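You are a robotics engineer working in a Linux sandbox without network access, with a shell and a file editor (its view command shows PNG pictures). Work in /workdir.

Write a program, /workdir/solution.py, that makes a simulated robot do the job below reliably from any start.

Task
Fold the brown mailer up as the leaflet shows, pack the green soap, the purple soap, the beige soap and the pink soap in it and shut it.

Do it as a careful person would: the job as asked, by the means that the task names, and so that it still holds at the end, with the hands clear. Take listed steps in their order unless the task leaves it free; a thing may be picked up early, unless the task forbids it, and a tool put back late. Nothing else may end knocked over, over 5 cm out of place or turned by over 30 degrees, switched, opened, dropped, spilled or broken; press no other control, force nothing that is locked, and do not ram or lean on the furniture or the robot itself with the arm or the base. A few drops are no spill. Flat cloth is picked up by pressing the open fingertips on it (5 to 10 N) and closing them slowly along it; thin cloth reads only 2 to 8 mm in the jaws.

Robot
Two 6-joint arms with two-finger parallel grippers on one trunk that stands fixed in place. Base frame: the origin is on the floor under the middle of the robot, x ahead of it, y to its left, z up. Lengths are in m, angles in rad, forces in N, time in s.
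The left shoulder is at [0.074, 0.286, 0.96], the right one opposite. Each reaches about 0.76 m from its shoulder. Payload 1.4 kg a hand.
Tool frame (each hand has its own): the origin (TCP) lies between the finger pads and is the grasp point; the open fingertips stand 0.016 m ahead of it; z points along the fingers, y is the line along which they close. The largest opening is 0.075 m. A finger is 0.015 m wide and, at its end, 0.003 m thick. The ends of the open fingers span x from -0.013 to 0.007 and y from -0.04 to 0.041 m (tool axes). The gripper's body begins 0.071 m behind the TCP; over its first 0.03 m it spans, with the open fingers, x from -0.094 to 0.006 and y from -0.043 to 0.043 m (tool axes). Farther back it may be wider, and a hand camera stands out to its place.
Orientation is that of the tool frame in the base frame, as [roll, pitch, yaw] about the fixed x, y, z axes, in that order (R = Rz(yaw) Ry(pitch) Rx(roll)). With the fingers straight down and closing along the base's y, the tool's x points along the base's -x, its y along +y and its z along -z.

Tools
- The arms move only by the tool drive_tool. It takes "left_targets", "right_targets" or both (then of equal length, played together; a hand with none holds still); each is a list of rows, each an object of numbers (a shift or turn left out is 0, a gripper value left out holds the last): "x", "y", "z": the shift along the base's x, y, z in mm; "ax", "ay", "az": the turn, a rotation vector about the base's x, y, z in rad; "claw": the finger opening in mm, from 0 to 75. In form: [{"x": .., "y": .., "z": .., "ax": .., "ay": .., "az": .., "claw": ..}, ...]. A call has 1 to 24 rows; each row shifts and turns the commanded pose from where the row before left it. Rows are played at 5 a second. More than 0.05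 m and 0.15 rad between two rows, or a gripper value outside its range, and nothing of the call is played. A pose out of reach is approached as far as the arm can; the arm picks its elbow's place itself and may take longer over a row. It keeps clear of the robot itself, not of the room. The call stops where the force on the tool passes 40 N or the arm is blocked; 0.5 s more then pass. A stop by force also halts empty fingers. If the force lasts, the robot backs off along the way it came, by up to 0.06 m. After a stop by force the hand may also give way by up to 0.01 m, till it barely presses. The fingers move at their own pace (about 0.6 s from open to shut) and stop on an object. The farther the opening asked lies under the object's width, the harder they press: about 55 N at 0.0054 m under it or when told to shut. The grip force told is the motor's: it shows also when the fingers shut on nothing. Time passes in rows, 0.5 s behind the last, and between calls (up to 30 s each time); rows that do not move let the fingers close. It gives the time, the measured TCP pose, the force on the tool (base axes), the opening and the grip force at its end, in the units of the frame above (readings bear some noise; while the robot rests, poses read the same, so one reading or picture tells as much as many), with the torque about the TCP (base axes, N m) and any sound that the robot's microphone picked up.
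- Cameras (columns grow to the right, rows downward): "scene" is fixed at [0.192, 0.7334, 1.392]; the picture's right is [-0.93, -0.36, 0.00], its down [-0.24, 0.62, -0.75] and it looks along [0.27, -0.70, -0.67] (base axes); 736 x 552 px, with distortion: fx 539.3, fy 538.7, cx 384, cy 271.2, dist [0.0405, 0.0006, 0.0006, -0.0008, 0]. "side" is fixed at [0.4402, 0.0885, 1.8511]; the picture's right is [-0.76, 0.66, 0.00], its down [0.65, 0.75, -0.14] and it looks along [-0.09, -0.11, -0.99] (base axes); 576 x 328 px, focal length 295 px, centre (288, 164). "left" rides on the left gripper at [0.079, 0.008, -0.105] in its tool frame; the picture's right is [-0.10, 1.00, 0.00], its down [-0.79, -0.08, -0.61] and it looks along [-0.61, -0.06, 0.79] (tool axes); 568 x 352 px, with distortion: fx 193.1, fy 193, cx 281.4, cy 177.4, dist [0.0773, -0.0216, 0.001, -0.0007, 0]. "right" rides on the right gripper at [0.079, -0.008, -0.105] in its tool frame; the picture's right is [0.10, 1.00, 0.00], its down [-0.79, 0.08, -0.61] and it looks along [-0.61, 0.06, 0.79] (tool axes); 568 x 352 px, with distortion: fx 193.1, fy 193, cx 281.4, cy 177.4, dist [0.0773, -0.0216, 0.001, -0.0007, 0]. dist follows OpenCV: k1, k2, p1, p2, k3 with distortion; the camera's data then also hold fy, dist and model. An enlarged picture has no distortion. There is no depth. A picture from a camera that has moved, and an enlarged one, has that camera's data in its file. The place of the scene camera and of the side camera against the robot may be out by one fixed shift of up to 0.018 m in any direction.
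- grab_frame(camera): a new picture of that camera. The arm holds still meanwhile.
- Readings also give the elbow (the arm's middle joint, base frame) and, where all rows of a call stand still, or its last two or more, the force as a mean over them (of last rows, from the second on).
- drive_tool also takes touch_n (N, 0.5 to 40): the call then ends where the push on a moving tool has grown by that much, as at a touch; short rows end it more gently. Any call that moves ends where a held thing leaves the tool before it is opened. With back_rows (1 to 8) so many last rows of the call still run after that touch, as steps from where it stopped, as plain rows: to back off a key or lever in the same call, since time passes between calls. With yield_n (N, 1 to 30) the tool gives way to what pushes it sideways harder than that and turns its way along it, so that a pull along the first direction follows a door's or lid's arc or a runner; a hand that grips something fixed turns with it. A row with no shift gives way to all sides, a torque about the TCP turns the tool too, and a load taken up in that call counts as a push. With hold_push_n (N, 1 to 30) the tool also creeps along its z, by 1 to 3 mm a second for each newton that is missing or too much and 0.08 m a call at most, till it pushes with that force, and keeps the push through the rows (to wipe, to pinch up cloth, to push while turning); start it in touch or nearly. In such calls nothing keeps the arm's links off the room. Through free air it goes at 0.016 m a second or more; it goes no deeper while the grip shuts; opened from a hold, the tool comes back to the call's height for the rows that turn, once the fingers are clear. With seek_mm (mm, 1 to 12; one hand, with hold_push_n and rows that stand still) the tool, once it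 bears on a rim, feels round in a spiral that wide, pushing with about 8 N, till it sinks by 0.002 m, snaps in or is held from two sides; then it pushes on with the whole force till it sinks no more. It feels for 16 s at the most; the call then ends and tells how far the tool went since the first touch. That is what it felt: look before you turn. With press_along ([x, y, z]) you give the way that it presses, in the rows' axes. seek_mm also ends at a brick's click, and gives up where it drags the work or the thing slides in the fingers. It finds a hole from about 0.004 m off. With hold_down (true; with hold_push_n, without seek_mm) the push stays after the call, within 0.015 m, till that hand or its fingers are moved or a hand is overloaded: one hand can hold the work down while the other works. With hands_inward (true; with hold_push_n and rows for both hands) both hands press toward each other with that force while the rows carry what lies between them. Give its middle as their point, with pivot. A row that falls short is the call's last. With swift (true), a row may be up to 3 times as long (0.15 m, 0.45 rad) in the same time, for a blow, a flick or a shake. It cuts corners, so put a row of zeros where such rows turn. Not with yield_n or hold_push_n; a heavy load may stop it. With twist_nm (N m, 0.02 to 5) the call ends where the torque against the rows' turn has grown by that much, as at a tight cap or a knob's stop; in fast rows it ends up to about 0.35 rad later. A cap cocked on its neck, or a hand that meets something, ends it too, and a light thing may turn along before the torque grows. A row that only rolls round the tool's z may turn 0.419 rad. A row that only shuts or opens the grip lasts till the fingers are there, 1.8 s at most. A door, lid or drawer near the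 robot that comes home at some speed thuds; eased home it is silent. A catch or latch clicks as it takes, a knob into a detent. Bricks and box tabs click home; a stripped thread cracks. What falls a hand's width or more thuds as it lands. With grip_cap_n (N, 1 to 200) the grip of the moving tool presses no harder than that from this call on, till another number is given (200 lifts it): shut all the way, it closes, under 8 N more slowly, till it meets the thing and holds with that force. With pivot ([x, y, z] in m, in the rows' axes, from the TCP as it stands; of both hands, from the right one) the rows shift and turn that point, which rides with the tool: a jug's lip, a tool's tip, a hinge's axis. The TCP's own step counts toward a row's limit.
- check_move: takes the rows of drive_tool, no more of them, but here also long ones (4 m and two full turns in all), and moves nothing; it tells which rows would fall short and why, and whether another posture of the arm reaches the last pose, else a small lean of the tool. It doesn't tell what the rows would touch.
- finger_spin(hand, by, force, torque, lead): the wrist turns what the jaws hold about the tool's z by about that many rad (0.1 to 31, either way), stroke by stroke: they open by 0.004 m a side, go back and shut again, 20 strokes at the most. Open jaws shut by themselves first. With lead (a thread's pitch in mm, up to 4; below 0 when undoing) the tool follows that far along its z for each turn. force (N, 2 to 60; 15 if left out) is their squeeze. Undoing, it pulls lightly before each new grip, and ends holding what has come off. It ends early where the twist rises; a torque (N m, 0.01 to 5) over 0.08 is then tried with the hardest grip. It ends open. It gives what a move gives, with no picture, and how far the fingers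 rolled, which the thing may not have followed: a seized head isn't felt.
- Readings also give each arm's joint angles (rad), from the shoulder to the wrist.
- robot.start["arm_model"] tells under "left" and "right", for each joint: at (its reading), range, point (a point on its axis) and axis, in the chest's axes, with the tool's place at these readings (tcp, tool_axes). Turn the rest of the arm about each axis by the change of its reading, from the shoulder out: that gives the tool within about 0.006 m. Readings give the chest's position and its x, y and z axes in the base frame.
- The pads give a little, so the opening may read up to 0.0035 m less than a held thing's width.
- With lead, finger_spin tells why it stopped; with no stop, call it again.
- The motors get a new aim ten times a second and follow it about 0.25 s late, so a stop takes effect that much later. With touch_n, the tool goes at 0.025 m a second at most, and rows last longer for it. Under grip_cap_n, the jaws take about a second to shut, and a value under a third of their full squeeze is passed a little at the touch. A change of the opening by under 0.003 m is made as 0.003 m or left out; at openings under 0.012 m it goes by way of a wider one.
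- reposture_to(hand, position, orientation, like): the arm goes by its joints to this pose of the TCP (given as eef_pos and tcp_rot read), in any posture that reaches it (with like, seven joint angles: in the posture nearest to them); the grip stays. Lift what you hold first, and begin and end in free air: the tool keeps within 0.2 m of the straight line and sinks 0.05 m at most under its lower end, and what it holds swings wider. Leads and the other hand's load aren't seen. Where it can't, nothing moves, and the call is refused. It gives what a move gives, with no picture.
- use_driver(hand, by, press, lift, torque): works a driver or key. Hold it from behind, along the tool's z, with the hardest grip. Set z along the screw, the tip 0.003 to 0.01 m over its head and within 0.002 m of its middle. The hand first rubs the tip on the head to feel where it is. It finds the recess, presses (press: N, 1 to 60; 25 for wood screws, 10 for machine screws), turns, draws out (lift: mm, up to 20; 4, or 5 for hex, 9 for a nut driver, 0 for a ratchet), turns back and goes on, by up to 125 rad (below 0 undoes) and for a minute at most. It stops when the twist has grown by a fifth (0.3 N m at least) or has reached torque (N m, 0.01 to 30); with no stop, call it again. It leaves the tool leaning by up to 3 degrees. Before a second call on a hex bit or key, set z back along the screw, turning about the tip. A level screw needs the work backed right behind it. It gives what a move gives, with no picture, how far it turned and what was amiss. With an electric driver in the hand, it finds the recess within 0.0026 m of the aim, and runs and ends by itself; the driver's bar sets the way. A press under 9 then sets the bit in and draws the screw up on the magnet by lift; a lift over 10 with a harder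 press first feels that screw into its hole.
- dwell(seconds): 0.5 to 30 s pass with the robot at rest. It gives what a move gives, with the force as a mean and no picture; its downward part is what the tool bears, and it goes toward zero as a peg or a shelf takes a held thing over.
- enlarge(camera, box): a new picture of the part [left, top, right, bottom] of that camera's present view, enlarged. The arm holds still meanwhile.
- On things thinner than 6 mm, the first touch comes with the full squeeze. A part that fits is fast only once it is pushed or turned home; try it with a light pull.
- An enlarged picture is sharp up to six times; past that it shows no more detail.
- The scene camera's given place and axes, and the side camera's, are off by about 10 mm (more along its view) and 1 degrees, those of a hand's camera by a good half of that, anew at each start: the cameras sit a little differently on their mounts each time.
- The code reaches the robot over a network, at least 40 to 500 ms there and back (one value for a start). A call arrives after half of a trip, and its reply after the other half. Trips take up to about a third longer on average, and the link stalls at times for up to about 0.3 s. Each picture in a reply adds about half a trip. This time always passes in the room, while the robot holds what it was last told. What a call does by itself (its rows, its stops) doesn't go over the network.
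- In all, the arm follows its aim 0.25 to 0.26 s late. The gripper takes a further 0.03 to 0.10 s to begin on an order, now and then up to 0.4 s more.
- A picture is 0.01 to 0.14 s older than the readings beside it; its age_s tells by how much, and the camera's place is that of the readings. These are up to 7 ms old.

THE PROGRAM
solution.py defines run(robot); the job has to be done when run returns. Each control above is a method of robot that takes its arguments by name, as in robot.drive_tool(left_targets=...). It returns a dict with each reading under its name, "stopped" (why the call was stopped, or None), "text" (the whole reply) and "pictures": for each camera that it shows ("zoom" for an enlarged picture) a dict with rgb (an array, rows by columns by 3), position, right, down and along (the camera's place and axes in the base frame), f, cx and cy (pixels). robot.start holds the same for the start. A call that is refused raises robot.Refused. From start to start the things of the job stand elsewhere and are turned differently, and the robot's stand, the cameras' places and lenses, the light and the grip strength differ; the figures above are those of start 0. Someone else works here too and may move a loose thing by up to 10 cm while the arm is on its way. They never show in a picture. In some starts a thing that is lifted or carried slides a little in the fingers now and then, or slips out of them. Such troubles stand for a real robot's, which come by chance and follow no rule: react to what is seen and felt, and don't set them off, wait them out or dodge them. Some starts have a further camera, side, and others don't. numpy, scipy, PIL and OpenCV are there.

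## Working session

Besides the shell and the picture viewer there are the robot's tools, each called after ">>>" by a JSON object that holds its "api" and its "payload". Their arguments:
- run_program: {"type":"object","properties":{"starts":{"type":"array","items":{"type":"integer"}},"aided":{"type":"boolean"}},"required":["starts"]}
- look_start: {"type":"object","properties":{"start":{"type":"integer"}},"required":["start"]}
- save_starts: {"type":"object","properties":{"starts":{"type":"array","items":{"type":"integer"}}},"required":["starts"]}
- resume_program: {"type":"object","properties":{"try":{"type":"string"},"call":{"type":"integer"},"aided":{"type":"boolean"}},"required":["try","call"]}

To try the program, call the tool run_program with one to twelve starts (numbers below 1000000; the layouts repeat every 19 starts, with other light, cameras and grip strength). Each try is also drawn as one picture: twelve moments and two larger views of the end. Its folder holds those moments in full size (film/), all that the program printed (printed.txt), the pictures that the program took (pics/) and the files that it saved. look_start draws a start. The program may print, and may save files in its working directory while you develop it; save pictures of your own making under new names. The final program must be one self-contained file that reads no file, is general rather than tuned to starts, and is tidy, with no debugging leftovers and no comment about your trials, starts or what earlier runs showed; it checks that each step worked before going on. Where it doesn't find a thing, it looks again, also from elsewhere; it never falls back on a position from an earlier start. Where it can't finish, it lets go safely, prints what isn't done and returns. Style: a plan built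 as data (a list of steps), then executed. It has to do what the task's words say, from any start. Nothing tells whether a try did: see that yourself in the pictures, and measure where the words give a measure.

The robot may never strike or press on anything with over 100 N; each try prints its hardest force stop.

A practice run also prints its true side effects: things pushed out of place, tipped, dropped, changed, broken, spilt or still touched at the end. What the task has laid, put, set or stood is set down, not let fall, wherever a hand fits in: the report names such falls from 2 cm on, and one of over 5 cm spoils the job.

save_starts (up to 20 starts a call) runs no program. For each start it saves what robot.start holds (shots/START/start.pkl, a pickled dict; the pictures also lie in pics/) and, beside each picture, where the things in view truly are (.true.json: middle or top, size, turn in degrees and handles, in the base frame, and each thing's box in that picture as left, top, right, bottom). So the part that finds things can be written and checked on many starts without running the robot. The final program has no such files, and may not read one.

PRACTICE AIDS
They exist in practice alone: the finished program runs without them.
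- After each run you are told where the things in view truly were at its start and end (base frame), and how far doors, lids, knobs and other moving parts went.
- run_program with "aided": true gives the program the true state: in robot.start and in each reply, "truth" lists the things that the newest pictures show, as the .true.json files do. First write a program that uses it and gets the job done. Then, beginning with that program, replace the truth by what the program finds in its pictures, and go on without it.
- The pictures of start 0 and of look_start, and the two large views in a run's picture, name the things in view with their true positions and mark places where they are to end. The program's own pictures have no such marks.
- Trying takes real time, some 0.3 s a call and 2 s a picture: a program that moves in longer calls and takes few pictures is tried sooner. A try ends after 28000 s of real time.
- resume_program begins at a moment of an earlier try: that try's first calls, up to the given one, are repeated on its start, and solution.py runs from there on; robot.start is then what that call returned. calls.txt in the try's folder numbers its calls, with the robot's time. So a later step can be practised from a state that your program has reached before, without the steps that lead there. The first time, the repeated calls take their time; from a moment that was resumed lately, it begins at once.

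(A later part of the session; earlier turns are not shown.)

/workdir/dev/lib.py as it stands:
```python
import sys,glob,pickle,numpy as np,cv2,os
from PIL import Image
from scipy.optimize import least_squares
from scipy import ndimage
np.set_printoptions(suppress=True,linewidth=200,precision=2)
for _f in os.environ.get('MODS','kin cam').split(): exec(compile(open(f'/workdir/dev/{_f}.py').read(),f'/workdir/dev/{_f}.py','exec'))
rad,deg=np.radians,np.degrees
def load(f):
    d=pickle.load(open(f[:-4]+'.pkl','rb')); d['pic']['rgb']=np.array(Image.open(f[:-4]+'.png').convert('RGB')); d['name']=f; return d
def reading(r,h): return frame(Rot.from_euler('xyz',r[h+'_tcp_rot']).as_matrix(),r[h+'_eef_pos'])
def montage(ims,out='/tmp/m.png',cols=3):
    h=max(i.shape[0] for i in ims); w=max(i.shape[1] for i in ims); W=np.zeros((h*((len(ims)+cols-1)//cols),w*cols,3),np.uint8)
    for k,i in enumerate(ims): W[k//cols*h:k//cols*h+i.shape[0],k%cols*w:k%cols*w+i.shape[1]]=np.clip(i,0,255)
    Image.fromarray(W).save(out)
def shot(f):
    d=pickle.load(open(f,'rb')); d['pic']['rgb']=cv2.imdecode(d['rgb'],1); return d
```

```bash
cd /workdir; cat dev/bench.py dev/arm.py
```

```text
# ---------------------------------------------------------------- choosing hands and postures

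TURNS = np.array([rot(EZ * way) @ rot(EY * tilt) @ rot(EZ * roll) @ axes(-EZ, -EX)
                  for tilt in np.arange(0, 73, 12) * DEG
                  for way in np.arange(0, 360 if tilt else 1, 22.5) * DEG
                  for roll in np.arange(0, 360, 22.5) * DEG])
SIDE_OF = {"left": 1, "right": -1}
PARKED = {hand: frame(axes(-EZ, -EX), (0.3, 0.45 * side, 1.0)) for hand, side in SIDE_OF.items()}
LINE_OF_SIGHT, WATCH_OPENING = unit([-0.34, 0, 1]), 70 * MM
VIEWPOINTS = np.array([(0.25, 0.55, -0.8), (0.5, 0.4, -0.75), (0, 0.75, -0.65)])
TIP_MIDDLE = np.array([0.5, 0, 16]) * MM
NOTHING = np.array([[0, 0, -9.0]])
GRIP_LEAVE, GRIP_OPENING, CARD_GRIP, HOLDING_PUSH = 42 * MM, 16 * MM, 200, 12


def finger_corners(depth):
    """Corners of the shut fingers, at their end and depth behind it, from the middle of their end."""
    return np.array([[x, side * (1.65 * MM + 0.176 * d), -d] for d in (0, depth)
                     for x in (5.5 * MM, -5.5 * MM - 0.92 * d) for side in (1, -1)])


def finger_reach(turns, way, depth):
    """How far the last stretch of the shut fingers reaches along the way, beyond the middle of their end."""
    return (np.swapaxes(turns @ finger_corners(depth).T, -1, -2) * way[..., None, :]).sum(-1).max(-1)


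def touching(turns, point, way, depth=0):
    """Tool poses whose shut fingers end at the point and reach just as far along the way as it lies."""
    return frame(turns, point - turns @ TIP_MIDDLE - way * finger_reach(turns, way, depth)[..., None])


def straddling(across, inward, most, step=5):
    """Turns of a hand that closes along across, with its fingers within an angle of inward."""
    return np.array([rot(across * lean) @ axes(inward, np.cross(across, inward) * flip)
                     for lean in np.arange(-most, most + 1, step) * DEG for flip in (1, -1)])


def backed(poses, distance):
    return shifted(poses, -distance * poses[..., :3, 2])


def without(cloud, points, radius=0.02):
    return cloud[cKDTree(np.reshape(points, (-1, 3))).query(cloud)[0] > radius]


class Stroke(NamedTuple):
    """A motion of one hand that can be made with the hand turned in many ways."""

    course: Callable    # turns -> the key poses, from the one that it waits in, and how well each turn suits
    turns: np.ndarray
    scenes: list        # for each key pose, the points of the mailer that are to be kept clear of
    openings: list
    about: object = None
    press: float = 0    # how hard the hand bears down


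class Choice(NamedTuple):
    score: float
    arm: Arm
    stroke: Stroke
    turn: np.ndarray

    def poses(self):
        return np.array(self.stroke.course(self.turn)[0])

    def cloud(self):
        return arm_cloud(self.arm, self.poses(), self.stroke.openings)


class Bench(Driver):
    """Both arms at the table, with what is known of the things on it."""

    def __init__(self, robot):
        super().__init__(robot)
        self.tracker = Tracker(self.arms)
        self.fixed, self.tray, self.soaps, self.packed = NOTHING, None, dict.fromkeys(SOAP_TINTS), set()

    @property
    def things(self):
        """Points on all that is on the table besides the mailer and what is in it."""
        loose = [apply(pose, SOAP_SKIN[::3]) for name, pose in self.soaps.items() if pose is not None and name not in self.packed]
        return np.vstack([self.fixed, *loose])

    def sight(self, arm):
        return Sight(arm, self.shoot(arm), self.other(arm))

    def look(self, arm):
        """Check on the mailer with one camera, shortly before that hand touches it."""
        sight = self.sight(arm)
        before = apply(inv(self.tracker.box()) @ arm.pose(), TIP)
        self.tracker.update([sight])
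        if self.tracker.share < 0.35 or norm(apply(inv(self.tracker.box()) @ arm.pose(), TIP) - before) > 0.02:
            raise Trouble("the mailer isn't where it was")
        return sight

    def watching(self, target, way, distance):
        """The stroke that holds the hand's camera where it sees the target along this way."""
        cloud = self.mailer_cloud()

        def course(turns):
            rays = turns @ LINE_OF_SIGHT
            pose = frame(turns, target - distance * rays - turns @ MOUNTS["left"][:3, 3])
            room = cKDTree(cloud).query(apply(pose, TIP), distance_upper_bound=0.07)[0]
            return [pose] * 2, 12 * (rays @ way - 1) + 2 * (turns[..., 0] @ EZ) - 10 * distance + 2 - 9 * (room < 0.06)
        return Stroke(course, TURNS, [cloud] * 2, [WATCH_OPENING] * 2)

    def watch(self, arms, target, way, distance=0.28):
        """Of these arms, take the one that gets there best to where it sees the target; gives that arm."""
        strokes = [self.watching(target, unit(way), distance + more) for more in (0, 0.06)]
        choice = max(filter(None, (self.best(arm, strokes) for arm in arms if not arm.load)), key=lambda choice: choice.score, default=None)
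        if choice and norm(choice.poses()[0][:3, 3] - choice.arm.aim[:3, 3]) > 0.02:
            self.travel(choice.arm, choice.poses()[0], WATCH_OPENING)
        return choice.arm if choice else arms[0]

    def survey(self):
        """Let go of the mailer and look at it with both hands' cameras, from other sides if it isn't made out."""
        self.let_go()
        for way in VIEWPOINTS:
            cloud = self.mailer_cloud()
            middle = (cloud.min(0) + cloud.max(0)) / 2
            for arm in sorted(self.arms.values(), key=lambda arm: norm(arm.aim[:3, 3] - middle)):
                self.watch([arm], middle, way * [1, -SIDE_OF[arm.hand], 1])
            if self.tracker.update([self.sight(arm) for arm in self.arms.values()], range(len(BLANK.names))):
                return
            self.tracker.doubt(10 * MM, range(len(BLANK.names)), 4 * DEG)
        raise Trouble("the mailer can't be made out")

    def mailer_cloud(self, folds=None):
        return BLANK.cloud(self.tracker.frames(folds))

    def swept(self, stroke):
        """Where the mailer's panels go in a stroke."""
        return np.vstack([NOTHING, without(thinned(np.vstack(stroke.scenes), 4 * MM), self.mailer_cloud(), 8 * MM)])

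    def body(self, arm):
        return arm_cloud(arm, np.array([arm.pose(), arm.placed(arm.order)]), arm.opening)

    def best(self, arm, strokes, other=NOTHING):
        """The best way for this arm to make one of the strokes, clear of all things and the other arm's cloud."""
        found = None
        for stroke in strokes:
            poses, merit = stroke.course(stroke.turns)
            poses = np.array(poses)
            qs = arm.solve(poses)
            free = leeway(qs).min(0)
            score = merit + 2.5 * np.minimum(free, 0.3) - 0.1 * norm(qs[0] - arm.q)
            ranked = [i for i in np.argsort(-score) if free[i] > 0.07 and merit[i] > -5]
            clouds = [np.vstack([scene, self.things, other]) for scene in stroke.scenes]
            for k in range(0, len(ranked), 64):
                some = np.array(ranked[k:k + 64])
                if found and score[some[0]] + 1.5 < found.score:
                    break
                told = arm.strained(poses[1:, some], -stroke.press * EZ)
                room = np.minimum(trunk_gap(apply(told, shape(stroke.openings[-1]).hull)).min((0, 2)) / (25 * MM), 2.5)
                for at, opening, cloud in zip(poses, stroke.openings, clouds):
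                    if len(some):
                        room = np.minimum(room, clearance(arm, at[some], opening, cloud))
                        some, room = some[room >= 1], room[room >= 1]
                for i, total in zip(some, score[some] + room - 1):
                    if not found or total > found.score:
                        found = Choice(total, arm, stroke, stroke.turns[i])
        return found

    def way_to(self, arm, goal, opening):
        return route(arm, goal, min(opening, arm.claw), np.vstack([self.mailer_cloud(), self.things]), self.body(self.other(arm)))

    def travel(self, arm, goal, opening):
        """Take the hand to the goal through free air; the other hand makes way if it has to."""
        try:
            way = self.way_to(arm, goal, opening)
        except Trouble:
            if self.other(arm).holds:
                raise
            self.park(self.other(arm))
            way = self.way_to(arm, goal, opening)
        arm.claw, before = min(opening, arm.claw), arm.q
        self.move(arm, way + way[-1:], pace=0.03, claws=[arm.claw] * len(way) + [opening])
        arm.learn_lags(before)

    def park(self, arm):
        self.move(arm, self.way_to(arm, PARKED[arm.hand], arm.claw), pace=0.035)

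    def clear_for(self, choice):
        """Take the other hand away, if it is idle and near the stroke."""
        other, busy = self.other(choice.arm), np.vstack([choice.cloud(), self.swept(choice.stroke)])
        if not other.holds and clearance(other, other.pose()[None], other.claw, busy, False)[0] < 0.03:
            self.park(other)

    def arrive(self, choice):
        """Bring the hand to where its stroke begins, by what its camera sees there."""
        arm = choice.arm
        self.clear_for(choice)
        self.travel(arm, choice.poses()[0], choice.stroke.openings[0])
        self.look(arm)
        self.move(arm, choice.poses()[0], settle=1, within=2 * MM)

    def hold(self, choice):
        choice.arm.holds, choice.arm.anchor = choice.stroke.about, apply(choice.arm.reading, TIP)

    def let_go(self):
        for arm in self.arms.values():
            if arm.holds:
                arm.holds = None
                self.move(arm, arm.aim)
                self.withdraw(arm)

    def withdraw(self, arm, distance=GRIP_LEAVE):
        """Open the hand and draw it back from the card."""
        self.set_claw(arm, max(arm.claw, GRIP_OPENING))
        self.move(arm, backed(arm.aim, distance), pace=0.015)
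        self.tracker.doubt(2 * MM)

    def grasp(self, choice):
        """Close the hand on the card; the light mailer falls in with it."""
        arm = choice.arm
        self.move(arm, choice.poses()[1], pace=0.008, settle=1)
        self.set_claw(arm, 0, grip_cap_n=CARD_GRIP)
        self.tracker.doubt(2 * MM)
        if not 0.6 * MM < arm.opening < 3.5 * MM:
            raise Trouble("the fingers missed the card")

    def plan(self, strokes, holds=()):
        """The best hand and posture for one of the strokes, and for one of the holds by the other hand."""
        pairs = []
        for arm in self.arms.values():
            for stroke in strokes:
                work = self.best(arm, [stroke])
                hold = work and self.best(self.other(arm), holds, np.vstack([work.cloud(), self.swept(stroke)]))
                if work and holds and not hold:
                    fingers = shape(0).skin[shape(0).skin[:, 2] > -0.04]
                    hold = self.best(self.other(arm), holds, np.vstack([*apply(work.poses(), fingers), self.swept(stroke)]))
                    work = hold and self.best(arm, [stroke], hold.cloud())
                if work:
                    pairs.append((work.score + (0.5 * hold.score if hold else 0), work, hold))
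        if not pairs:
            raise Trouble("no hand gets there")
        return max(pairs, key=lambda pair: pair[0])[1:]

    def prepare(self, strokes, holds=()):
        """Bring a hand to where one of the strokes begins, while the other has one of the holds."""
        for arm in self.arms.values():
            if arm.holds in [hold.about for hold in holds]:
                free = [stroke for stroke in strokes if clearance(arm, arm.pose()[None], 0, self.swept(stroke))[0] >= 1]
                work = self.best(self.other(arm), free, self.body(arm))
                if work:
                    self.arrive(work)
                    return work
        self.let_go()
        work, hold = self.plan(strokes, holds)
        if hold:
            self.arrive(hold)
            self.grasp(hold)
            self.move(hold.arm, hold.poses()[1:], -HOLDING_PUSH * EZ)
            self.hold(hold)
        self.arrive(work)
        return work


# ---------------------------------------------------------------- soft joints

STIFFNESS = np.array([80, 80, 80, 10, 10, 10.0])
FRICTION_LAG = np.array([7, 19, 18, 21, 15, 14]) * 1e-3
FLEX = np.array([0.2, 0.6, 0.6, 4.6, 2.7, 0.8]) * 1e-3
PLAY = np.array([3.1, 1.6, 1.1, 0.8, 1.5, 0.7]) * 1e-3
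STAND, ZEROS, LEFTOVER, ERRORS = slice(0, 5), slice(5, 11), slice(11, 17), 17
ERROR_MEAN = np.r_[0, 0, 0, 0, -20, 0, 3, 5, -5, -4, -4, np.zeros(6)] * 1e-3
ERROR_SPREAD = np.r_[8, 4, 4, 5, 8, 8, 12, 10, 50, 20, 40, 0.8, 0.8, 0.8, 5, 5, 5] * 1e-3
TOOL_SHIFT = frame(p=(-0.5 * MM, 0, -1.4 * MM))
ROW = ("x", "y", "z", "ax", "ay", "az", "claw")
MOUNTS = {"left": frame(rot([-0.495, -0.548, 1.601]), (0.079, 0.008, -0.1045)),
          "right": frame(rot([-0.533, -0.485, 1.415]), (0.079, -0.008, -0.1045))}


class Arm:
    """One arm: what it reads, what it was told, and where its hand truly is by the errors found so far."""

    def __init__(self, hand, reply):
        self.hand, self.errors, self.mount, self.card_tint = hand, ERROR_MEAN.copy(), MOUNTS[hand], None
        self.read(reply)
        self.told_mount = inv(self.reading) @ View(reply["pictures"][hand]).pose
        self.order, self.way, self.force = self.q, np.zeros(6), np.zeros(3)
        self.lag = {1: FRICTION_LAG.copy(), -1: FRICTION_LAG.copy()}
        self.claw, self.aim, self.holds, self.anchor, self.load = self.opening, self.pose(), None, None, None

    def read(self, reply):
        self.opening = reply[self.hand + "_gripper_width"]
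        self.reads(frame(Rot.from_euler("xyz", reply[self.hand + "_tcp_rot"]).as_matrix(), reply[self.hand + "_eef_pos"]))

    def reads(self, pose):
        self.reading, self.q = pose, joints(self.hand, pose)

    def stand(self, errors):
        return shifted(about(SHOULDER[self.hand], [*errors[3:5], 0], 1), errors[:3])

    def placed(self, q, errors=None):
        """True hand poses for joint readings, without the give under load."""
        errors = self.errors if errors is None else errors
        return self.stand(errors) @ chain(self.hand, q + errors[ZEROS])[0] @ nudge(TOOL_SHIFT, errors[LEFTOVER])

    def solve(self, poses):
        nominal = inv(self.stand(self.errors)) @ poses @ inv(nudge(TOOL_SHIFT, self.errors[LEFTOVER]))
        return joints(self.hand, nominal) - self.errors[ZEROS]

    def give(self, q, order):
        load = weight(self.hand, q) - (order - q) * STIFFNESS
        return FLEX * load + PLAY * np.tanh(load / (STIFFNESS * 0.003))

    def pose(self):
        return self.placed(self.q + self.give(self.q, self.order))

    def lags(self, way):
        return np.where(way > 0, self.lag[1], self.lag[-1]) * way

    def spring(self, q, force):
        return torques(self.hand, q, force) / STIFFNESS

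    def strained(self, poses, forces):
        """Where the hand is told to go, for it to push with these forces at these poses."""
        q = self.solve(poses)
        return self.placed(q + self.spring(q, forces))

    def orders(self, poses, forces):
        """Joint orders that lead through the poses with these pushes, ahead of the joints' friction."""
        held, out = self.q, []
        for goal, force in zip(self.solve(np.array(poses)), forces):
            spring = self.spring(goal, force)
            goal = goal - self.give(goal, goal + spring + self.lags(self.way))
            self.way = np.where(np.abs(goal - held) > 0.002, np.sign(goal - held), self.way)
            held = np.where((goal - held) * self.way > 0, goal, held)
            out.append(goal + spring + self.lags(self.way))
        self.aim, self.force = poses[-1], forces[-1]
        return out

    def correction(self):
        """An order that takes the hand the rest of the way to its aim."""
        goal = self.solve(self.aim) - self.give(self.q, self.order)
        short, spring = goal - self.q, self.spring(self.q, self.force)
        spent = self.order - self.q - spring
        moving = np.abs(short) > 0.0012 * np.array([1, 1, 1, 1.5, 2, 4])
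        self.way = np.where(moving, np.sign(short), self.way)
        lag = np.where(spent * self.way > 0.7 * FRICTION_LAG, spent, self.lags(self.way))
        return np.where(moving, goal + lag, self.q + 0.7 * spent) + spring

    def learn_lags(self, before):
        """Take the friction of the joints that have just moved through free air from how far they trail."""
        trail = np.clip((self.order - self.q) * self.way, 0.3 * FRICTION_LAG, 2.5 * FRICTION_LAG)
        for way, lag in self.lag.items():
            lag += np.where((self.way == way) & ((self.q - before) * way > 0.03), 0.5 * (trail - lag), 0)

    def miss(self):
        return apply(self.pose(), TIP) - apply(self.aim, TIP)

    def gave(self):
        """How far a holding hand has been pushed aside."""
        return (apply(self.reading, TIP) - self.anchor) * [1, 1, 0] if self.holds else np.zeros(3)

    def effort(self):
        """The push at the fingertips that the motors' effort stands for, friction included."""
        lever = self.spring(self.q, np.eye(3)).T
        return np.linalg.lstsq(lever / FRICTION_LAG[:, None], (self.order - self.q) / FRICTION_LAG, rcond=None)[0]


class Driver:
    """Moves the arms through the robot's tools."""

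    def __init__(self, robot):
        self.robot, self.heard = robot, []
        self.arms = {hand: Arm(hand, robot.start) for hand in HANDS}

    def other(self, arm):
        return self.arms[OTHER[arm.hand]]

    def shoot(self, arm):
        view = View(self.call("grab_frame", camera=arm.hand)["pictures"][arm.hand])
        arm.reads(view.pose @ inv(arm.told_mount))
        return view

    def call(self, tool, **arguments):
        reply = getattr(self.robot, tool)(**arguments)
        self.heard += str(reply.get("heard", "")).replace(",", " ").split()
        for arm in self.arms.values():
            if arm.hand + "_eef_pos" in reply:
                arm.read(reply)
        return reply

    def restart(self, arm):
        """Make the arm's order known again, where it stands."""
        here = arm.reading
        self.call("reposture_to", hand=arm.hand, position=here[:3, 3].tolist(),
                  orientation=Rot.from_matrix(here[:3, :3]).as_euler("xyz").tolist())
        arm.order, arm.force, arm.holds = joints(arm.hand, here), np.zeros(3), None
        arm.aim = arm.pose()

    def play(self, arm, orders, claws, **options):
        """Play a list of joint orders, each with its opening."""
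        poses = chain(arm.hand, np.array([arm.order, *orders]))[0]
        steps = np.hstack([np.diff(poses[:, :3, 3], axis=0) / MM, rotvec(poses[1:, :3, :3] @ inv(poses[:-1])[:, :3, :3])])
        parts = 1 + np.maximum(norm(steps[:, :3]) / 49, norm(steps[:, 3:]) / 0.148).astype(int)
        table = np.column_stack([steps / parts[:, None], np.clip(np.broadcast_to(claws, len(orders)) / MM, 0, 75)])
        rows = [dict(zip(ROW, row)) for row in np.repeat(table, parts, 0).tolist()]
        arm.order, arm.claw = orders[-1], table[-1, -1] * MM
        for i in range(0, len(rows), 24):
            reply = self.call("drive_tool", **{arm.hand + "_targets": rows[i:i + 24]}, **options)
            if reply["stopped"] or "out of reach" in reply["text"]:
                for each in self.arms.values():
                    self.restart(each)
                raise Trouble(reply["stopped"] or "the arm fell short")

    def move(self, arm, poses, force=(0, 0, 0), pace=0.012, settle=0, within=MM, claws=None, **options):
        """Lead the hand through the poses, pace m a row, with its push and opening at the end or at each pose."""
        poses = [arm.aim] + list(np.reshape(poses, (-1, 4, 4)))
        forces = np.vstack([arm.force, np.broadcast_to(force, (len(poses) - 1, 3))])
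        claws = np.r_[arm.claw, np.broadcast_to(arm.claw if claws is None else claws, len(poses) - 1)]
        rows = [max(norm(b[:3, 3] - a[:3, 3]) / pace, norm(rotvec(b[:3, :3] @ a[:3, :3].T)) / min(8 * pace, 0.13), 1e-3)
                for a, b in zip(poses, poses[1:])]
        clock = np.r_[0, np.cumsum(np.max([rows, norm(np.diff(forces, axis=0)) / 8, np.abs(np.diff(claws)) / pace], 0))]
        at = np.interp(np.r_[np.linspace(0, clock[-1], int(clock[-1]) + 2)[1:], clock[-1]], clock, np.arange(len(poses)))
        legs = np.minimum(at.astype(int), len(poses) - 2)
        forces = forces[legs] + (at - legs)[:, None] * (forces[legs + 1] - forces[legs])
        orders = arm.orders([blend(poses[i], poses[i + 1], t - i) for i, t in zip(legs, at)], forces)
        self.play(arm, orders, np.interp(at, np.arange(len(poses)), claws), **options)
        self.settle(arm, settle, within)

    def settle(self, arm, times, within=MM):
        for _ in range(times):
            if norm(arm.miss()) > within:
                self.play(arm, [arm.correction()] * 2, arm.claw)

    def set_claw(self, arm, opening, **options):
        self.play(arm, [arm.order] * 3, opening, **options)
```

```bash
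cd /workdir; cat dev/blank.py dev/body.py dev/debug.py dev/fake.py
```

```text
# ---------------------------------------------------------------- the mailer

HALF_CARD = 1 * MM
SIDES = {"right": 1, "left": -1}
ENDS = {"back": 1, "front": -1}
SLOT = [(79.1, 17.8), (83.3, 17.8), (83.3, 41.5), (79.1, 41.5)]


def mirrored(half):
    """A panel's outline from its half at x > 0."""
    return half + [(-x, y) for x, y in half[::-1]]


def cut_panels():
    """The flat blank in mm, x to its right, y to its lid: name -> (parent, crease point, outward way, outline)."""
    arc = np.linspace(0, np.pi / 2, 6)
    notch = [(11 * np.cos(a), -108.3 + 11 * np.sin(a)) for a in arc[:-1]]
    corner = [(49.8 + 23 * np.cos(a), 241.6 + 23 * np.sin(a)) for a in arc]
    panels = {
        "base": (None, None, None, mirrored([(87.1, -56.2), (87.1, 56.2)])),
        "front wall": ("base", (0, -56.2), (0, -1), mirrored([(84, -56.2), (84, -108.3)] + notch)),
        "back wall": ("base", (0, 56.2), (0, 1), mirrored([(84, 56.2), (84, 108.3)])),
        "lid": ("back wall", (0, 108.3), (0, 1), mirrored([(76.8, 108.3), (76.8, 217.6)])),
        "tuck flap": ("lid", (0, 217.6), (0, 1), mirrored([(72.8, 217.6)] + corner)),
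    }
    ear = [(84, 58.8), (132, 58.8), (136, 62.8), (136, 90.8), (112, 104.8), (84, 106.3)]
    wing = [(76.8, 110.8), (84, 112.3), (91, 115.7), (98, 122.1), (105.8, 131.5), (113.7, 144.4), (120.7, 157.3),
            (120.7, 196.8), (76.8, 212.1)]
    inner = [(145.5, 53.6), (195.3, 50.5), (195.3, 40.5), (197.7, 38.5), (197.7, 21), (195.3, 19)]
    for side, s in SIDES.items():
        def add(name, parent, half, both=False, end=1):
            points = half + [(x, -y) for x, y in half[::-1]] if both else half
            panels[f"{side} {name}"] = (parent, (s * half[0][0], 0), (s, 0), [(s * x, end * y) for x, y in points])
        for end, e in ENDS.items():
            add(f"{end} ear", f"{end} wall", ear, end=e)
        add("outer wall", "base", [(87.1, 57), (139.5, 57)], True)
        add("wall top", f"{side} outer wall", [(139.5, 54), (145.5, 53.6)], True)
        add("inner wall", f"{side} wall top", inner, True)
        add("wing", "lid", wing)
    return panels


class Blank:
    """The blank's shape: its panels and creases, with points on the panels' rims and faces."""

    def __init__(self):
        panels = cut_panels()
        self.names = list(panels)
        self.index = {name: i for i, name in enumerate(self.names)}
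        self.parent = [self.index.get(p[0], -2) for p in panels.values()]
        self.crease = np.array([[*(p[1] or (0, 0)), 0] for p in panels.values()]) * MM
        self.outward = np.array([[*(p[2] or (1, 0)), 0] for p in panels.values()], float)
        self.axis = np.cross(self.outward, EZ)
        self.carries = np.eye(len(panels), dtype=bool)
        for i, parent in list(enumerate(self.parent))[1:]:
            self.carries[:, i] |= self.carries[:, parent]
        self.outline = [np.array([[x, y, 0] for x, y in p[3]]) * MM for p in panels.values()]
        slots = [np.array([[s * x, e * y, 0] for x, y in SLOT]) * MM for s in (1, -1) for e in (1, -1)]
        self.map = np.full((1200, 1200), -1, np.int16)
        rim = []
        for i, outline in list(enumerate(self.outline)) + [(-1, slot) for slot in slots]:
            cv2.fillPoly(self.map, [np.round((outline[:, :2] * 2000 + 600) * 16).astype(np.int32)], i, shift=4)
            after = np.roll(outline, -1, 0)
            turn = np.sign(np.cross(outline, after)[:, 2].sum() * (i + 0.5))
            for a, b in zip(outline, after):
                count = int(norm(b - a) / (4 * MM) + 0.3)
                rim += [(a + (k + 0.5) / count * (b - a), np.cross(unit(b - a), EZ) * turn, max(i, 0)) for k in range(count)]
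        self.points, self.normals, self.owner = map(np.array, zip(*rim))
        self.beyond = self.panel_at(self.points + self.normals * 0.9 * MM)
        self.at_root = self.beyond == np.take(self.parent, self.owner)
        self.hinged = np.bincount(self.owner, self.at_root) * 4 * MM
        rims = [np.vstack([np.linspace(a, b, 1 + int(norm(b - a) / 0.02), endpoint=False) for a, b in zip(outline, np.roll(outline, -1, 0))])
                for outline in self.outline]
        self.rim, self.rim_ends = np.vstack(rims), np.cumsum([len(rim) for rim in rims])[:-1]
        self.rim_owner = np.repeat(np.arange(len(rims)), [len(rim) for rim in rims])
        grid = np.stack(np.meshgrid(np.arange(-200, 201, 8), np.arange(-108, 270, 8), [0]), -1).reshape(-1, 3) * MM
        self.face = grid[self.panel_at(grid) >= 0]
        self.skin = np.vstack([self.points, self.face])
        self.skin_owner = np.r_[self.owner, self.panel_at(self.face)]

    def panel_at(self, flat):
        cell = np.clip(np.round(flat[..., :2] * 2000 + 600), 0, 1199).astype(int)
        return self.map[cell[..., 1], cell[..., 0]]

    def frames(self, pose, angles):
        """For each panel, the motion from the flat drawing to its place."""
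        R = rot(self.axis * angles[:, None])
        out = frame(R, self.crease - turned(R, self.crease))
        out[0] = pose
        for i in range(1, len(out)):
            out[i] = out[self.parent[i]] @ out[i]
        return out

    def hinges(self, frames):
        """A point on each crease, and each crease's direction."""
        return turned(frames[:, :3, :3], self.crease) + frames[:, :3, 3], turned(frames[:, :3, :3], self.axis)

    def cloud(self, frames):
        T = frames[self.skin_owner]
        return turned(T[:, :3, :3], self.skin) + T[:, :3, 3]


BLANK = Blank()


# ---------------------------------------------------------------- the room that an arm takes up

GRID_START, GRID_END, CELL = np.array([-140, 0, -250]), np.array([160, 120, 62]), 2
PAD_Z, PAD_THICKNESS = np.array([-48, -12, 19]), np.array([22.5, 7.45, 1.97])
BALL = np.array([[x, y, z] for x in (-1, 0, 1) for y in (-1, 0, 1) for z in (-1, 0, 1) if x or y or z], float)
LINK_RADIUS = 0.072


class Shape:
    """The hand at one opening (mm), as a grid of distances and as points on its skin."""

    def __init__(self, opening):
        x, y, z = np.ogrid[tuple(slice(a, b, CELL) for a, b in zip(GRID_START, GRID_END))]
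        half, deep = opening / 2, (x >= -94) & (x <= 6)
        solid = ((x <= 6) & (x >= -5 - 0.92 * (16 - z)) & (z <= 16) & (z >= -56) & (y >= half - 1)
                 & (y <= half + np.interp(z, PAD_Z, PAD_THICKNESS)))
        solid |= deep & (z >= -80) & (z <= -48) & (y <= half + 33)
        solid |= deep & (z >= -94) & (z <= -70) & (y <= 44)
        solid |= (np.hypot(x + 44, y) <= 30) & (z <= -90) & (z >= -200)
        solid |= (x >= -94) & (x <= 80) & (np.hypot(y, z + 116) <= 18)
        solid |= np.hypot(np.hypot(x - 87, y - 6), z + 120) <= 26
        gap = np.minimum(ndimage.distance_transform_edt(~solid) * CELL, 40) * MM
        wanted = np.clip(np.hypot(np.hypot(x, y - half), z - 16), 20, 80) * 0.1 * MM
        self.gap, self.share = gap.astype(np.float16), (gap / wanted).astype(np.float16)
        self.share[gap >= 40 * MM] = 5
        cells = np.argwhere(solid & ~ndimage.binary_erosion(solid))
        skin = (cells * CELL + GRID_START) * MM
        skin = np.vstack([skin, skin * [1, -1, 1]])
        self.skin = thinned(skin, 10 * MM)
        self.hull = thinned(skin[ConvexHull(skin).vertices], 4 * MM)
        self.hull_wanted = wanted[tuple(self.cells(self.hull).T)]
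        self.behind_tips = self.hull[:, 2] < 0

    @staticmethod
    def cells(points):
        p = points * np.float32(1 / MM / CELL)
        p[..., 1] = np.abs(p[..., 1])
        return np.clip(p + np.float32(0.5 - GRID_START / CELL), 0, (GRID_END - GRID_START) // CELL - 1).astype(np.int16)


@functools.cache
def shape_at(opening):
    return Shape(opening)


def shape(opening):
    return shape_at(4 * round(opening / MM / 4))


def thinned(points, cell):
    return points[np.unique(np.round(points / cell), axis=0, return_index=True)[1]]


def link_balls(hand, q):
    """The middles of balls that cover the arm from its elbow to its wrist."""
    _, p, ways = chain(hand, q)
    elbow, wrist, last = p[..., 2, :], p[..., 3, :], p[..., 4, :]
    along = [elbow + t * (wrist - elbow) for t in np.linspace(0, 1, 6)]
    motor = [wrist + t * (last - wrist) + ahead * ways[..., 4, :] for t, ahead in ((0.3, 0.04), (0.8, 0.06), (1, 0))]
    return np.stack(along + motor, -2)


def trunk_gap(p):
    bar = np.hypot(np.maximum(p[..., 0] - 0.15, 0), np.maximum(p[..., 2] - 0.855, 0))
    column = np.hypot(p[..., 0] - 0.06, np.abs(p[..., 1]) - 0.3) - 0.065
    return np.minimum(np.minimum(bar, column), p[..., 0] - 0.06)


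def clearance(arm, poses, opening, cloud, working=True, floor=TABLE):
    """How clear the arm is of the cloud, the table and the trunk at each pose: in m or, for a working hand,
    as a multiple of a margin that dwindles toward the fingertips."""
    hand = shape(opening)
    grid, wanted, margin = (hand.share, hand.hull_wanted, 8 * MM) if working else (hand.gap, 1, 1)
    hull = apply(poses, hand.hull)
    height = np.where(hand.behind_tips | (not working), hull[..., 2] - floor, 1)
    least = (np.minimum(height, trunk_gap(hull)) / wanted).min(1)
    balls = link_balls(arm.hand, arm.solve(poses))
    links = np.hstack([cKDTree(cloud).query(balls, distance_upper_bound=0.1)[0], trunk_gap(balls[:, -3:]) + 0.034])
    least = np.minimum(least, (links.min(1) - LINK_RADIUS) / margin)
    for i in range(0, len(poses), 64):
        some = poses[i:i + 64]
        middle = some[:, :3, 3].mean(0)
        near = cloud[norm(cloud - middle) < 0.27 + norm(some[:, :3, 3] - middle).max()]
        cells = hand.cells(apply(inv(some).astype(np.float32), near))
        least[i:i + 64] = np.minimum(least[i:i + 64], grid[cells[..., 0], cells[..., 1], cells[..., 2]].min(1, initial=5))
    return least


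def arm_cloud(arm, poses, openings):
    """Points on the arm's skin at these poses."""
    balls = link_balls(arm.hand, arm.solve(poses))[..., None, :] + LINK_RADIUS * unit(BALL)
    hands = [apply(pose, shape(opening).skin) for pose, opening in zip(poses, np.broadcast_to(openings, len(poses)))]
    return thinned(np.vstack([*hands, balls.reshape(-1, 3)]), 10 * MM)


def route(arm, goal, opening, things, other):
    """Poses that take the hand to the goal through free air, found on a lazily checked road map."""
    def between(a, b):
        return np.linspace(a, b, 2 + int(norm((a - b) * reach) / 0.012))

    def gaps(qs):
        at = arm.placed(qs)
        return np.minimum(clearance(arm, at, opening, things, False), 0.7 * clearance(arm, at, opening, other, False, 0))

    reach = np.array([0.45, 0.45, 0.4, 0.26, 0.19, 0.11])
    ends = np.array([arm.solve(arm.aim), arm.solve(goal)])
    at_ends = gaps(ends)
    random = np.random.default_rng(0)
    mixed = np.clip(random.uniform(-0.5, 1.5, (400, 1)) + random.normal(0, 0.15, (400, 6)), 0, 1)
    poses = arm.placed(ends[0] + mixed * (ends[1] - ends[0]))
    nodes = arm.solve(shifted(poses, (random.normal(0, 0.06, (400, 3)) + 0.1 * EZ) * random.uniform(0.2, 1.4, (400, 1))))
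    nodes = nodes[leeway(nodes) > 0.05]
    nodes = np.vstack([ends, nodes[gaps(nodes) > 0.022][:120]])
    cost = norm((nodes[:, None] - nodes) * reach) + 0.03
    checked = set()
    for _ in range(400):
        far, came = dijkstra(cost, indices=1, return_predecessors=True)
        if far[0] > 50:
            break
        way = [0]
        while way[-1] != 1:
            way.append(came[way[-1]])
        for a, b in (leg for leg in zip(way, way[1:]) if leg not in checked):
            qs = between(nodes[a], nodes[b])
            allowed = (0.8 * at_ends - MM + 0.08 * norm((qs[:, None] - ends) * reach)).min(1)
            if np.any(gaps(qs) < np.minimum(allowed, 0.022)):
                cost[a, b] = cost[b, a] = 100
                break
            checked.add((a, b))
        else:
            return list(arm.placed(np.vstack([between(nodes[a], nodes[b])[1:] for a, b in zip(way, way[1:])])))
    raise Trouble(f"no free way for the {arm.hand} hand")


# ================================================================ DEV ONLY
import pickle, base64, zlib, time, traceback, copy
from PIL import Image
np.set_printoptions(suppress=True, linewidth=200, precision=1)
class DBG: fresh = {}; calls = 0; truth = {}; pics = 0; time = 0; verbose = 1; folds = {}; place = None; cams = {}; grip = {}
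def short(n): return ''.join(w[0] for w in n.split()) + {'wall top': 'T', 'wing': 'g', 'lid': 'id'}.get(n.split(' ', 1)[-1], '')
_call = Driver.call
def call(self, tool, **kw):
    r = _call(self, tool, **kw); DBG.calls += 1; DBG.time = r.get('time', DBG.time)
    for t in r.get('truth') or []:
        DBG.truth[t['name']] = t
    if tool != 'grab_frame': DBG.fresh = {}
    DBG.fresh.update({t['name'][13:].replace('lid wing', 'wing'): t['now'] for t in r.get('truth') or [] if 'now' in t})
    for k, v in r.items():
        if tool != 'check_move' and ((k == 'stopped' and v) or any(w in k for w in ('reach', 'sound', 'hear', 'short', 'micro'))): print(f'   !! c{DBG.calls} {k}: {str(v)[:110]}')
    DBG.reply = r; DBG.grip.update({h: r[h + '_grasp_force'] for h in HANDS if h + '_grasp_force' in r})
    if r.get('stopped'): print('   ', [(h[0], apply(a.pose(), TIP) / MM, r[h + '_ft_force']) for h, a in self.arms.items()])
    for h, a in self.arms.items():
        if tool == 'drive_tool' and h + '_targets' in kw and norm(r[h + '_ft_force']) > 27: print(f'   ! c{DBG.calls} {h} ft', r[h + '_ft_force'], 'mine', a.effort(), 'q', a.q, 'tau', (a.order - a.q) * STIFFNESS)
    return r
Driver.call = call
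def snapshot(b):
    t = b.tracker
    return copy.deepcopy(dict(arms={h: dict(a.__dict__, load=a.load and tuple(a.load), holds=a.holds and tuple(getattr(a.holds, 'tips', (0,)))) for h, a in b.arms.items()}, tracker={k: v for k, v in t.__dict__.items() if k != 'arms'}))
def restore(b, s):
    for h, a in b.arms.items():
        a.card_tint = a.load = None; a.__dict__.update(copy.deepcopy(s['arms'][h]))
        if a.load: a.load = Load(*a.load)
        if a.holds: a.holds = ([g for g in ALL_GRIPS if tuple(g.tips) == a.holds] + [True])[0]; a.__dict__.setdefault('anchor', apply(a.reading, TIP))
    b.tracker.locked = np.arange(17) == 0; b.tracker.__dict__.update(copy.deepcopy(s['tracker'])); b.tracker.adopt(b.tracker.state)
_shoot = Bench.shoot
def shoot(self, arm):
    v = _shoot(self, arm); DBG.pics += 1; r = DBG.reply
    name = f'c{DBG.calls:04d}_{arm.hand}'
    pickle.dump(dict(pic={k: x for k, x in r['pictures'][arm.hand].items() if k != 'rgb'}, rgb=cv2.imencode('.png', r['pictures'][arm.hand]['rgb'])[1], hand=arm.hand, state=snapshot(self), truth=r.get('truth'), r={k: x for k, x in r.items() if k not in ('pictures', 'truth')}), open(name + '.pkl', 'wb'))
    return v
Bench.shoot = shoot
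def folds_text(b):
    o = ''
    for i, n in enumerate(BLANK.names):
        a, t = b.tracker.folds[i] / DEG, DBG.fresh.get(n)
        if i and (abs(a - DBG.folds.get(n, (0, 0))[0]) > 1.5 or (t is not None and abs(t - DBG.folds.get(n, (0, 0))[1]) > 1.5)):
            o += f' {short(n)}={a:.0f}' + (f'({t:.0f})' if t is not None else ''); DBG.folds[n] = (a, t if t is not None else a)
    m = DBG.truth.get('brown mailer')
    if m:
        p = (round(m['centre'][0] * 1e3), round(m['centre'][1] * 1e3), round(m['centre'][2] * 1e3), round(m['yaw']), m['tilt'])
        if p != DBG.place: o += f' M{p} est{b.tracker.place * [1e3, 1e3, 1 / DEG]}'
        DBG.place = p
    return o
_update = Tracker.update
def update(self, sights, creases=()):
    arm = sights[-1].arm
    if len(sights) > 1: pickle.dump(list(creases), open(f'g{DBG.calls:04d}.pkl', 'wb'))
    p0 = apply(inv(self.box()) @ arm.pose(), TIP); q = _update(self, sights, creases); p1 = apply(inv(self.box()) @ arm.pose(), TIP)
    if DBG.verbose or not q: print(f'  c{DBG.calls} ' + ('survey' if len(sights) > 1 else f'look {arm.hand[0]}') + f' {self.share:.2f} d{norm(p1 - p0) / MM:.1f}' + folds_text(DBG.bench))
    return q
Tracker.update = update
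def describe(b, c):
    R = b.tracker.box()[:3, :3].T @ c.poses()[0][:3, :3]
    return f'{c.arm.hand[0]} s{c.score:.1f} z{np.round(R[:, 2] * 10).astype(int)} x{np.round(R[:, 0] * 10).astype(int)}'
_arrive = Bench.arrive
def arrive(self, c, *a, **k):
    if DBG.verbose: print(f'  c{DBG.calls} arrive', describe(self, c))
    return _arrive(self, c, *a, **k)
Bench.arrive = arrive
def probe(b, arm, tag=''):
    b.shoot(arm); T = inv(b.tracker.box()) @ arm.pose()
    print(f'  c{DBG.calls} probe {tag} tip{apply(T, TIP) / MM} z{T[:3, 2] * 10} w{arm.opening / MM:.1f} g{DBG.grip.get(arm.hand, 0):.0f} F{b.tracker.box()[:3, :3].T @ arm.effort()}' + folds_text(b))
Bench.probe = probe
_settle = Driver.settle
def settle(self, arm, times, within=MM):
    o = ''
    for _ in range(times):
        if norm(arm.miss()) > within: o += str(np.round(arm.miss() / MM).astype(int)); _settle(self, arm, 1, within)
    if o and DBG.verbose > 1: print('     settle', o, np.round(arm.miss() / MM).astype(int))
Driver.settle = settle
def zoom(b, tag, cam='scene', half=0.16, p=None):
    if cam not in DBG.cams: DBG.cams[cam] = b.call('grab_frame', camera=cam)['pictures'][cam]
    c = DBG.cams[cam]; d = (b.tracker.box()[:3, 3] + [0, 0, 0.05] if p is None else p) - c['position']; z = d @ c['along']
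    u = c['cx'] + c['f'] * d @ c['right'] / z; v = c['cy'] + c['f'] * d @ c['down'] / z; H, W = c['rgb'].shape[:2]; h = half * c['f'] / z; w = h * W / H
    r = b.call('enlarge', camera=cam, box=[int(max(0, u - w)), int(max(0, v - h)), int(min(W, u + w)), int(min(H, v + h))])
    Image.fromarray(r['pictures']['zoom']['rgb']).save(f'z{DBG.calls:04d}_{tag}.png'); print(f'  c{DBG.calls} zoom {tag}' + folds_text(b))
def save_state(b, k):
    s = snapshot(b)
    s['bench'] = {n: v for n, v in b.__dict__.items() if n not in ('robot', 'arms', 'tracker', 'holder')}
    s['calls'] = DBG.calls; s['step'] = k
    pickle.dump(s, open(f'state{k:02d}.pkl', 'wb'))
def run(robot):
    if STATE:
        b = BENCH.__new__(BENCH); b.robot = robot; b.heard = []; b.arms = {h: Arm.__new__(Arm) for h in HANDS}; b.tracker = Tracker.__new__(Tracker); b.tracker.arms = b.arms; b.fixed, b.tray, b.soaps, b.packed = NOTHING, None, dict.fromkeys(SOAP_TINTS), set()
    else: b = BENCH(robot)
    DBG.bench = b; first = 0; t0 = time.time(); DBG.fresh = {}
    for t in robot.start.get('truth') or []: DBG.truth[t['name']] = t
    if STATE:
        s = pickle.loads(zlib.decompress(base64.b64decode(STATE))); restore(b, s); b.__dict__.update(s['bench']); first = s['step']; DBG.calls = s['calls']
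    for k, step in list(enumerate(STEPS))[first:]:
        save_state(b, k); print(f'== {k} c{DBG.calls} t{DBG.time:.0f} real{time.time() - t0:.0f} cpu{time.process_time():.0f}', step[0].__name__, *[x for x in step[1:] if not isinstance(x, list)])
        try:
            step[0](b, *step[1:])
            if step[0].__name__ not in NO_SURVEY: b.survey()
        except Exception:
            print('\n'.join(l[:130] for l in traceback.format_exc().splitlines() if l.strip()[:1] not in '~^')[-700:]); break
    else: save_state(b, len(STEPS))
    print(f'== end c{DBG.calls} t{DBG.time:.0f} real{time.time() - t0:.0f}')
# offline dry run: perfect arms, folds follow the first guess
import sys,os,time; sys.path.insert(0,'/workdir/dev'); os.environ.setdefault('MODS','kin cam blank body arm track table bench skills pack')
from lib import *
import copy,json,traceback
np.set_printoptions(precision=1)
exec(open('/workdir/dev/e0.py').read())
class Fake(BENCH):
    quiet=False
    def play(self,arm,orders,claws,**o):
        if 1:
            arm.order=orders[-1]; arm.claw=float(np.clip(np.ravel(claws)[-1],0,0.075)); arm.opening=max(arm.claw,0.0017)
            q=arm.solve(arm.aim); arm.q=q-arm.give(q,arm.order); arm.reading=chain(arm.hand,arm.q)[0]
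        self.rows=getattr(self,'rows',0)+len(orders)+5; self.heard=['click']*2
    def call(self,*a,**k): return {}
    def probe(self,*a): pass
    def look(self,arm): pass
    def sight(self,arm):
        T=arm.pose()@arm.mount
        if not self.quiet: print('   sight',arm.hand[0],T[:3,3]/MM,'ray',arm.pose()[:3,:3]@LINE_OF_SIGHT*10,'x',arm.pose()[:3,0]*10)
    def arrive(self,c,*a,**k):
        R=self.tracker.box()[:3,:3].T@c.poses()[0][:3,:3]; p=apply(inv(self.tracker.box())@c.poses()[1],TIP)
        if not self.quiet: print(f'   {c.arm.hand[0]} s{c.score:.1f} z{np.round(R[:,2]*10).astype(int)} x{np.round(R[:,0]*10).astype(int)} at{np.round(p/MM).astype(int)}')
        return super().arrive(c,*a,**k)
def fake(run,step):
    s=pickle.load(open(sorted(glob.glob(f'/workdir/runs/{run}*'))[0]+f'/state{step:02d}.pkl','rb'))
    b=Fake.__new__(Fake); b.heard=[]; b.arms={h:Arm.__new__(Arm) for h in HANDS}; b.tracker=Tracker.__new__(Tracker); b.tracker.arms=b.arms
    for h,a in b.arms.items():
        a.load=None; a.__dict__.update(s['arms'][h])
        if a.holds: a.holds=([g for g in ALL_GRIPS if tuple(g.tips)==a.holds]+[True])[0]; a.__dict__.setdefault('anchor',apply(a.reading,TIP))
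    b.tracker.locked=np.arange(17)==0; b.tracker.update=lambda *a: True; b.tracker.__dict__.update(s['tracker']); b.tracker.adopt(b.tracker.state); b.fixed,b.tray,b.soaps,b.packed=NOTHING,None,dict.fromkeys(SOAP_TINTS),set(); b.__dict__.update(s['bench']); return b
def why(b,strokes,other=None):
    for st in strokes:
        poses,merit=st.course(st.turns); poses=np.array(poses); ok=np.nonzero(merit>-5)[0]
        if len(ok)>600: ok=ok[np.argsort(-merit[ok])[:600]]
        poses=poses[:,ok]; o=f'{getattr(st.about,"point",getattr(st.about,"tips",np.zeros(3)))[:2]/MM} n{len(ok)}'
        for arm in b.arms.values():
            free=leeway(arm.solve(poses)).min(0)>0.07
            tr=trunk_gap(apply(arm.strained(poses[1:],-st.press*EZ),shape(st.openings[-1]).hull)).min((0,2))>0.025
            cl=np.array([clearance(arm,at,op,np.vstack([sc,b.things]+([] if other is None else [other]))) for at,op,sc in zip(poses,st.openings,st.scenes)])
            m=free&tr
            o+=f' | {arm.hand[0]} reach{free.sum()} +trunk{m.sum()} clear{(cl.min(0)>=1).sum()} best{cl.min(0).max():.1f} both{(m&(cl.min(0)>=1)).sum()}'+(f' {cl[:,m][:,cl[:,m].min(0).argmax()]}' if m.any() else '')
        print(o)
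```

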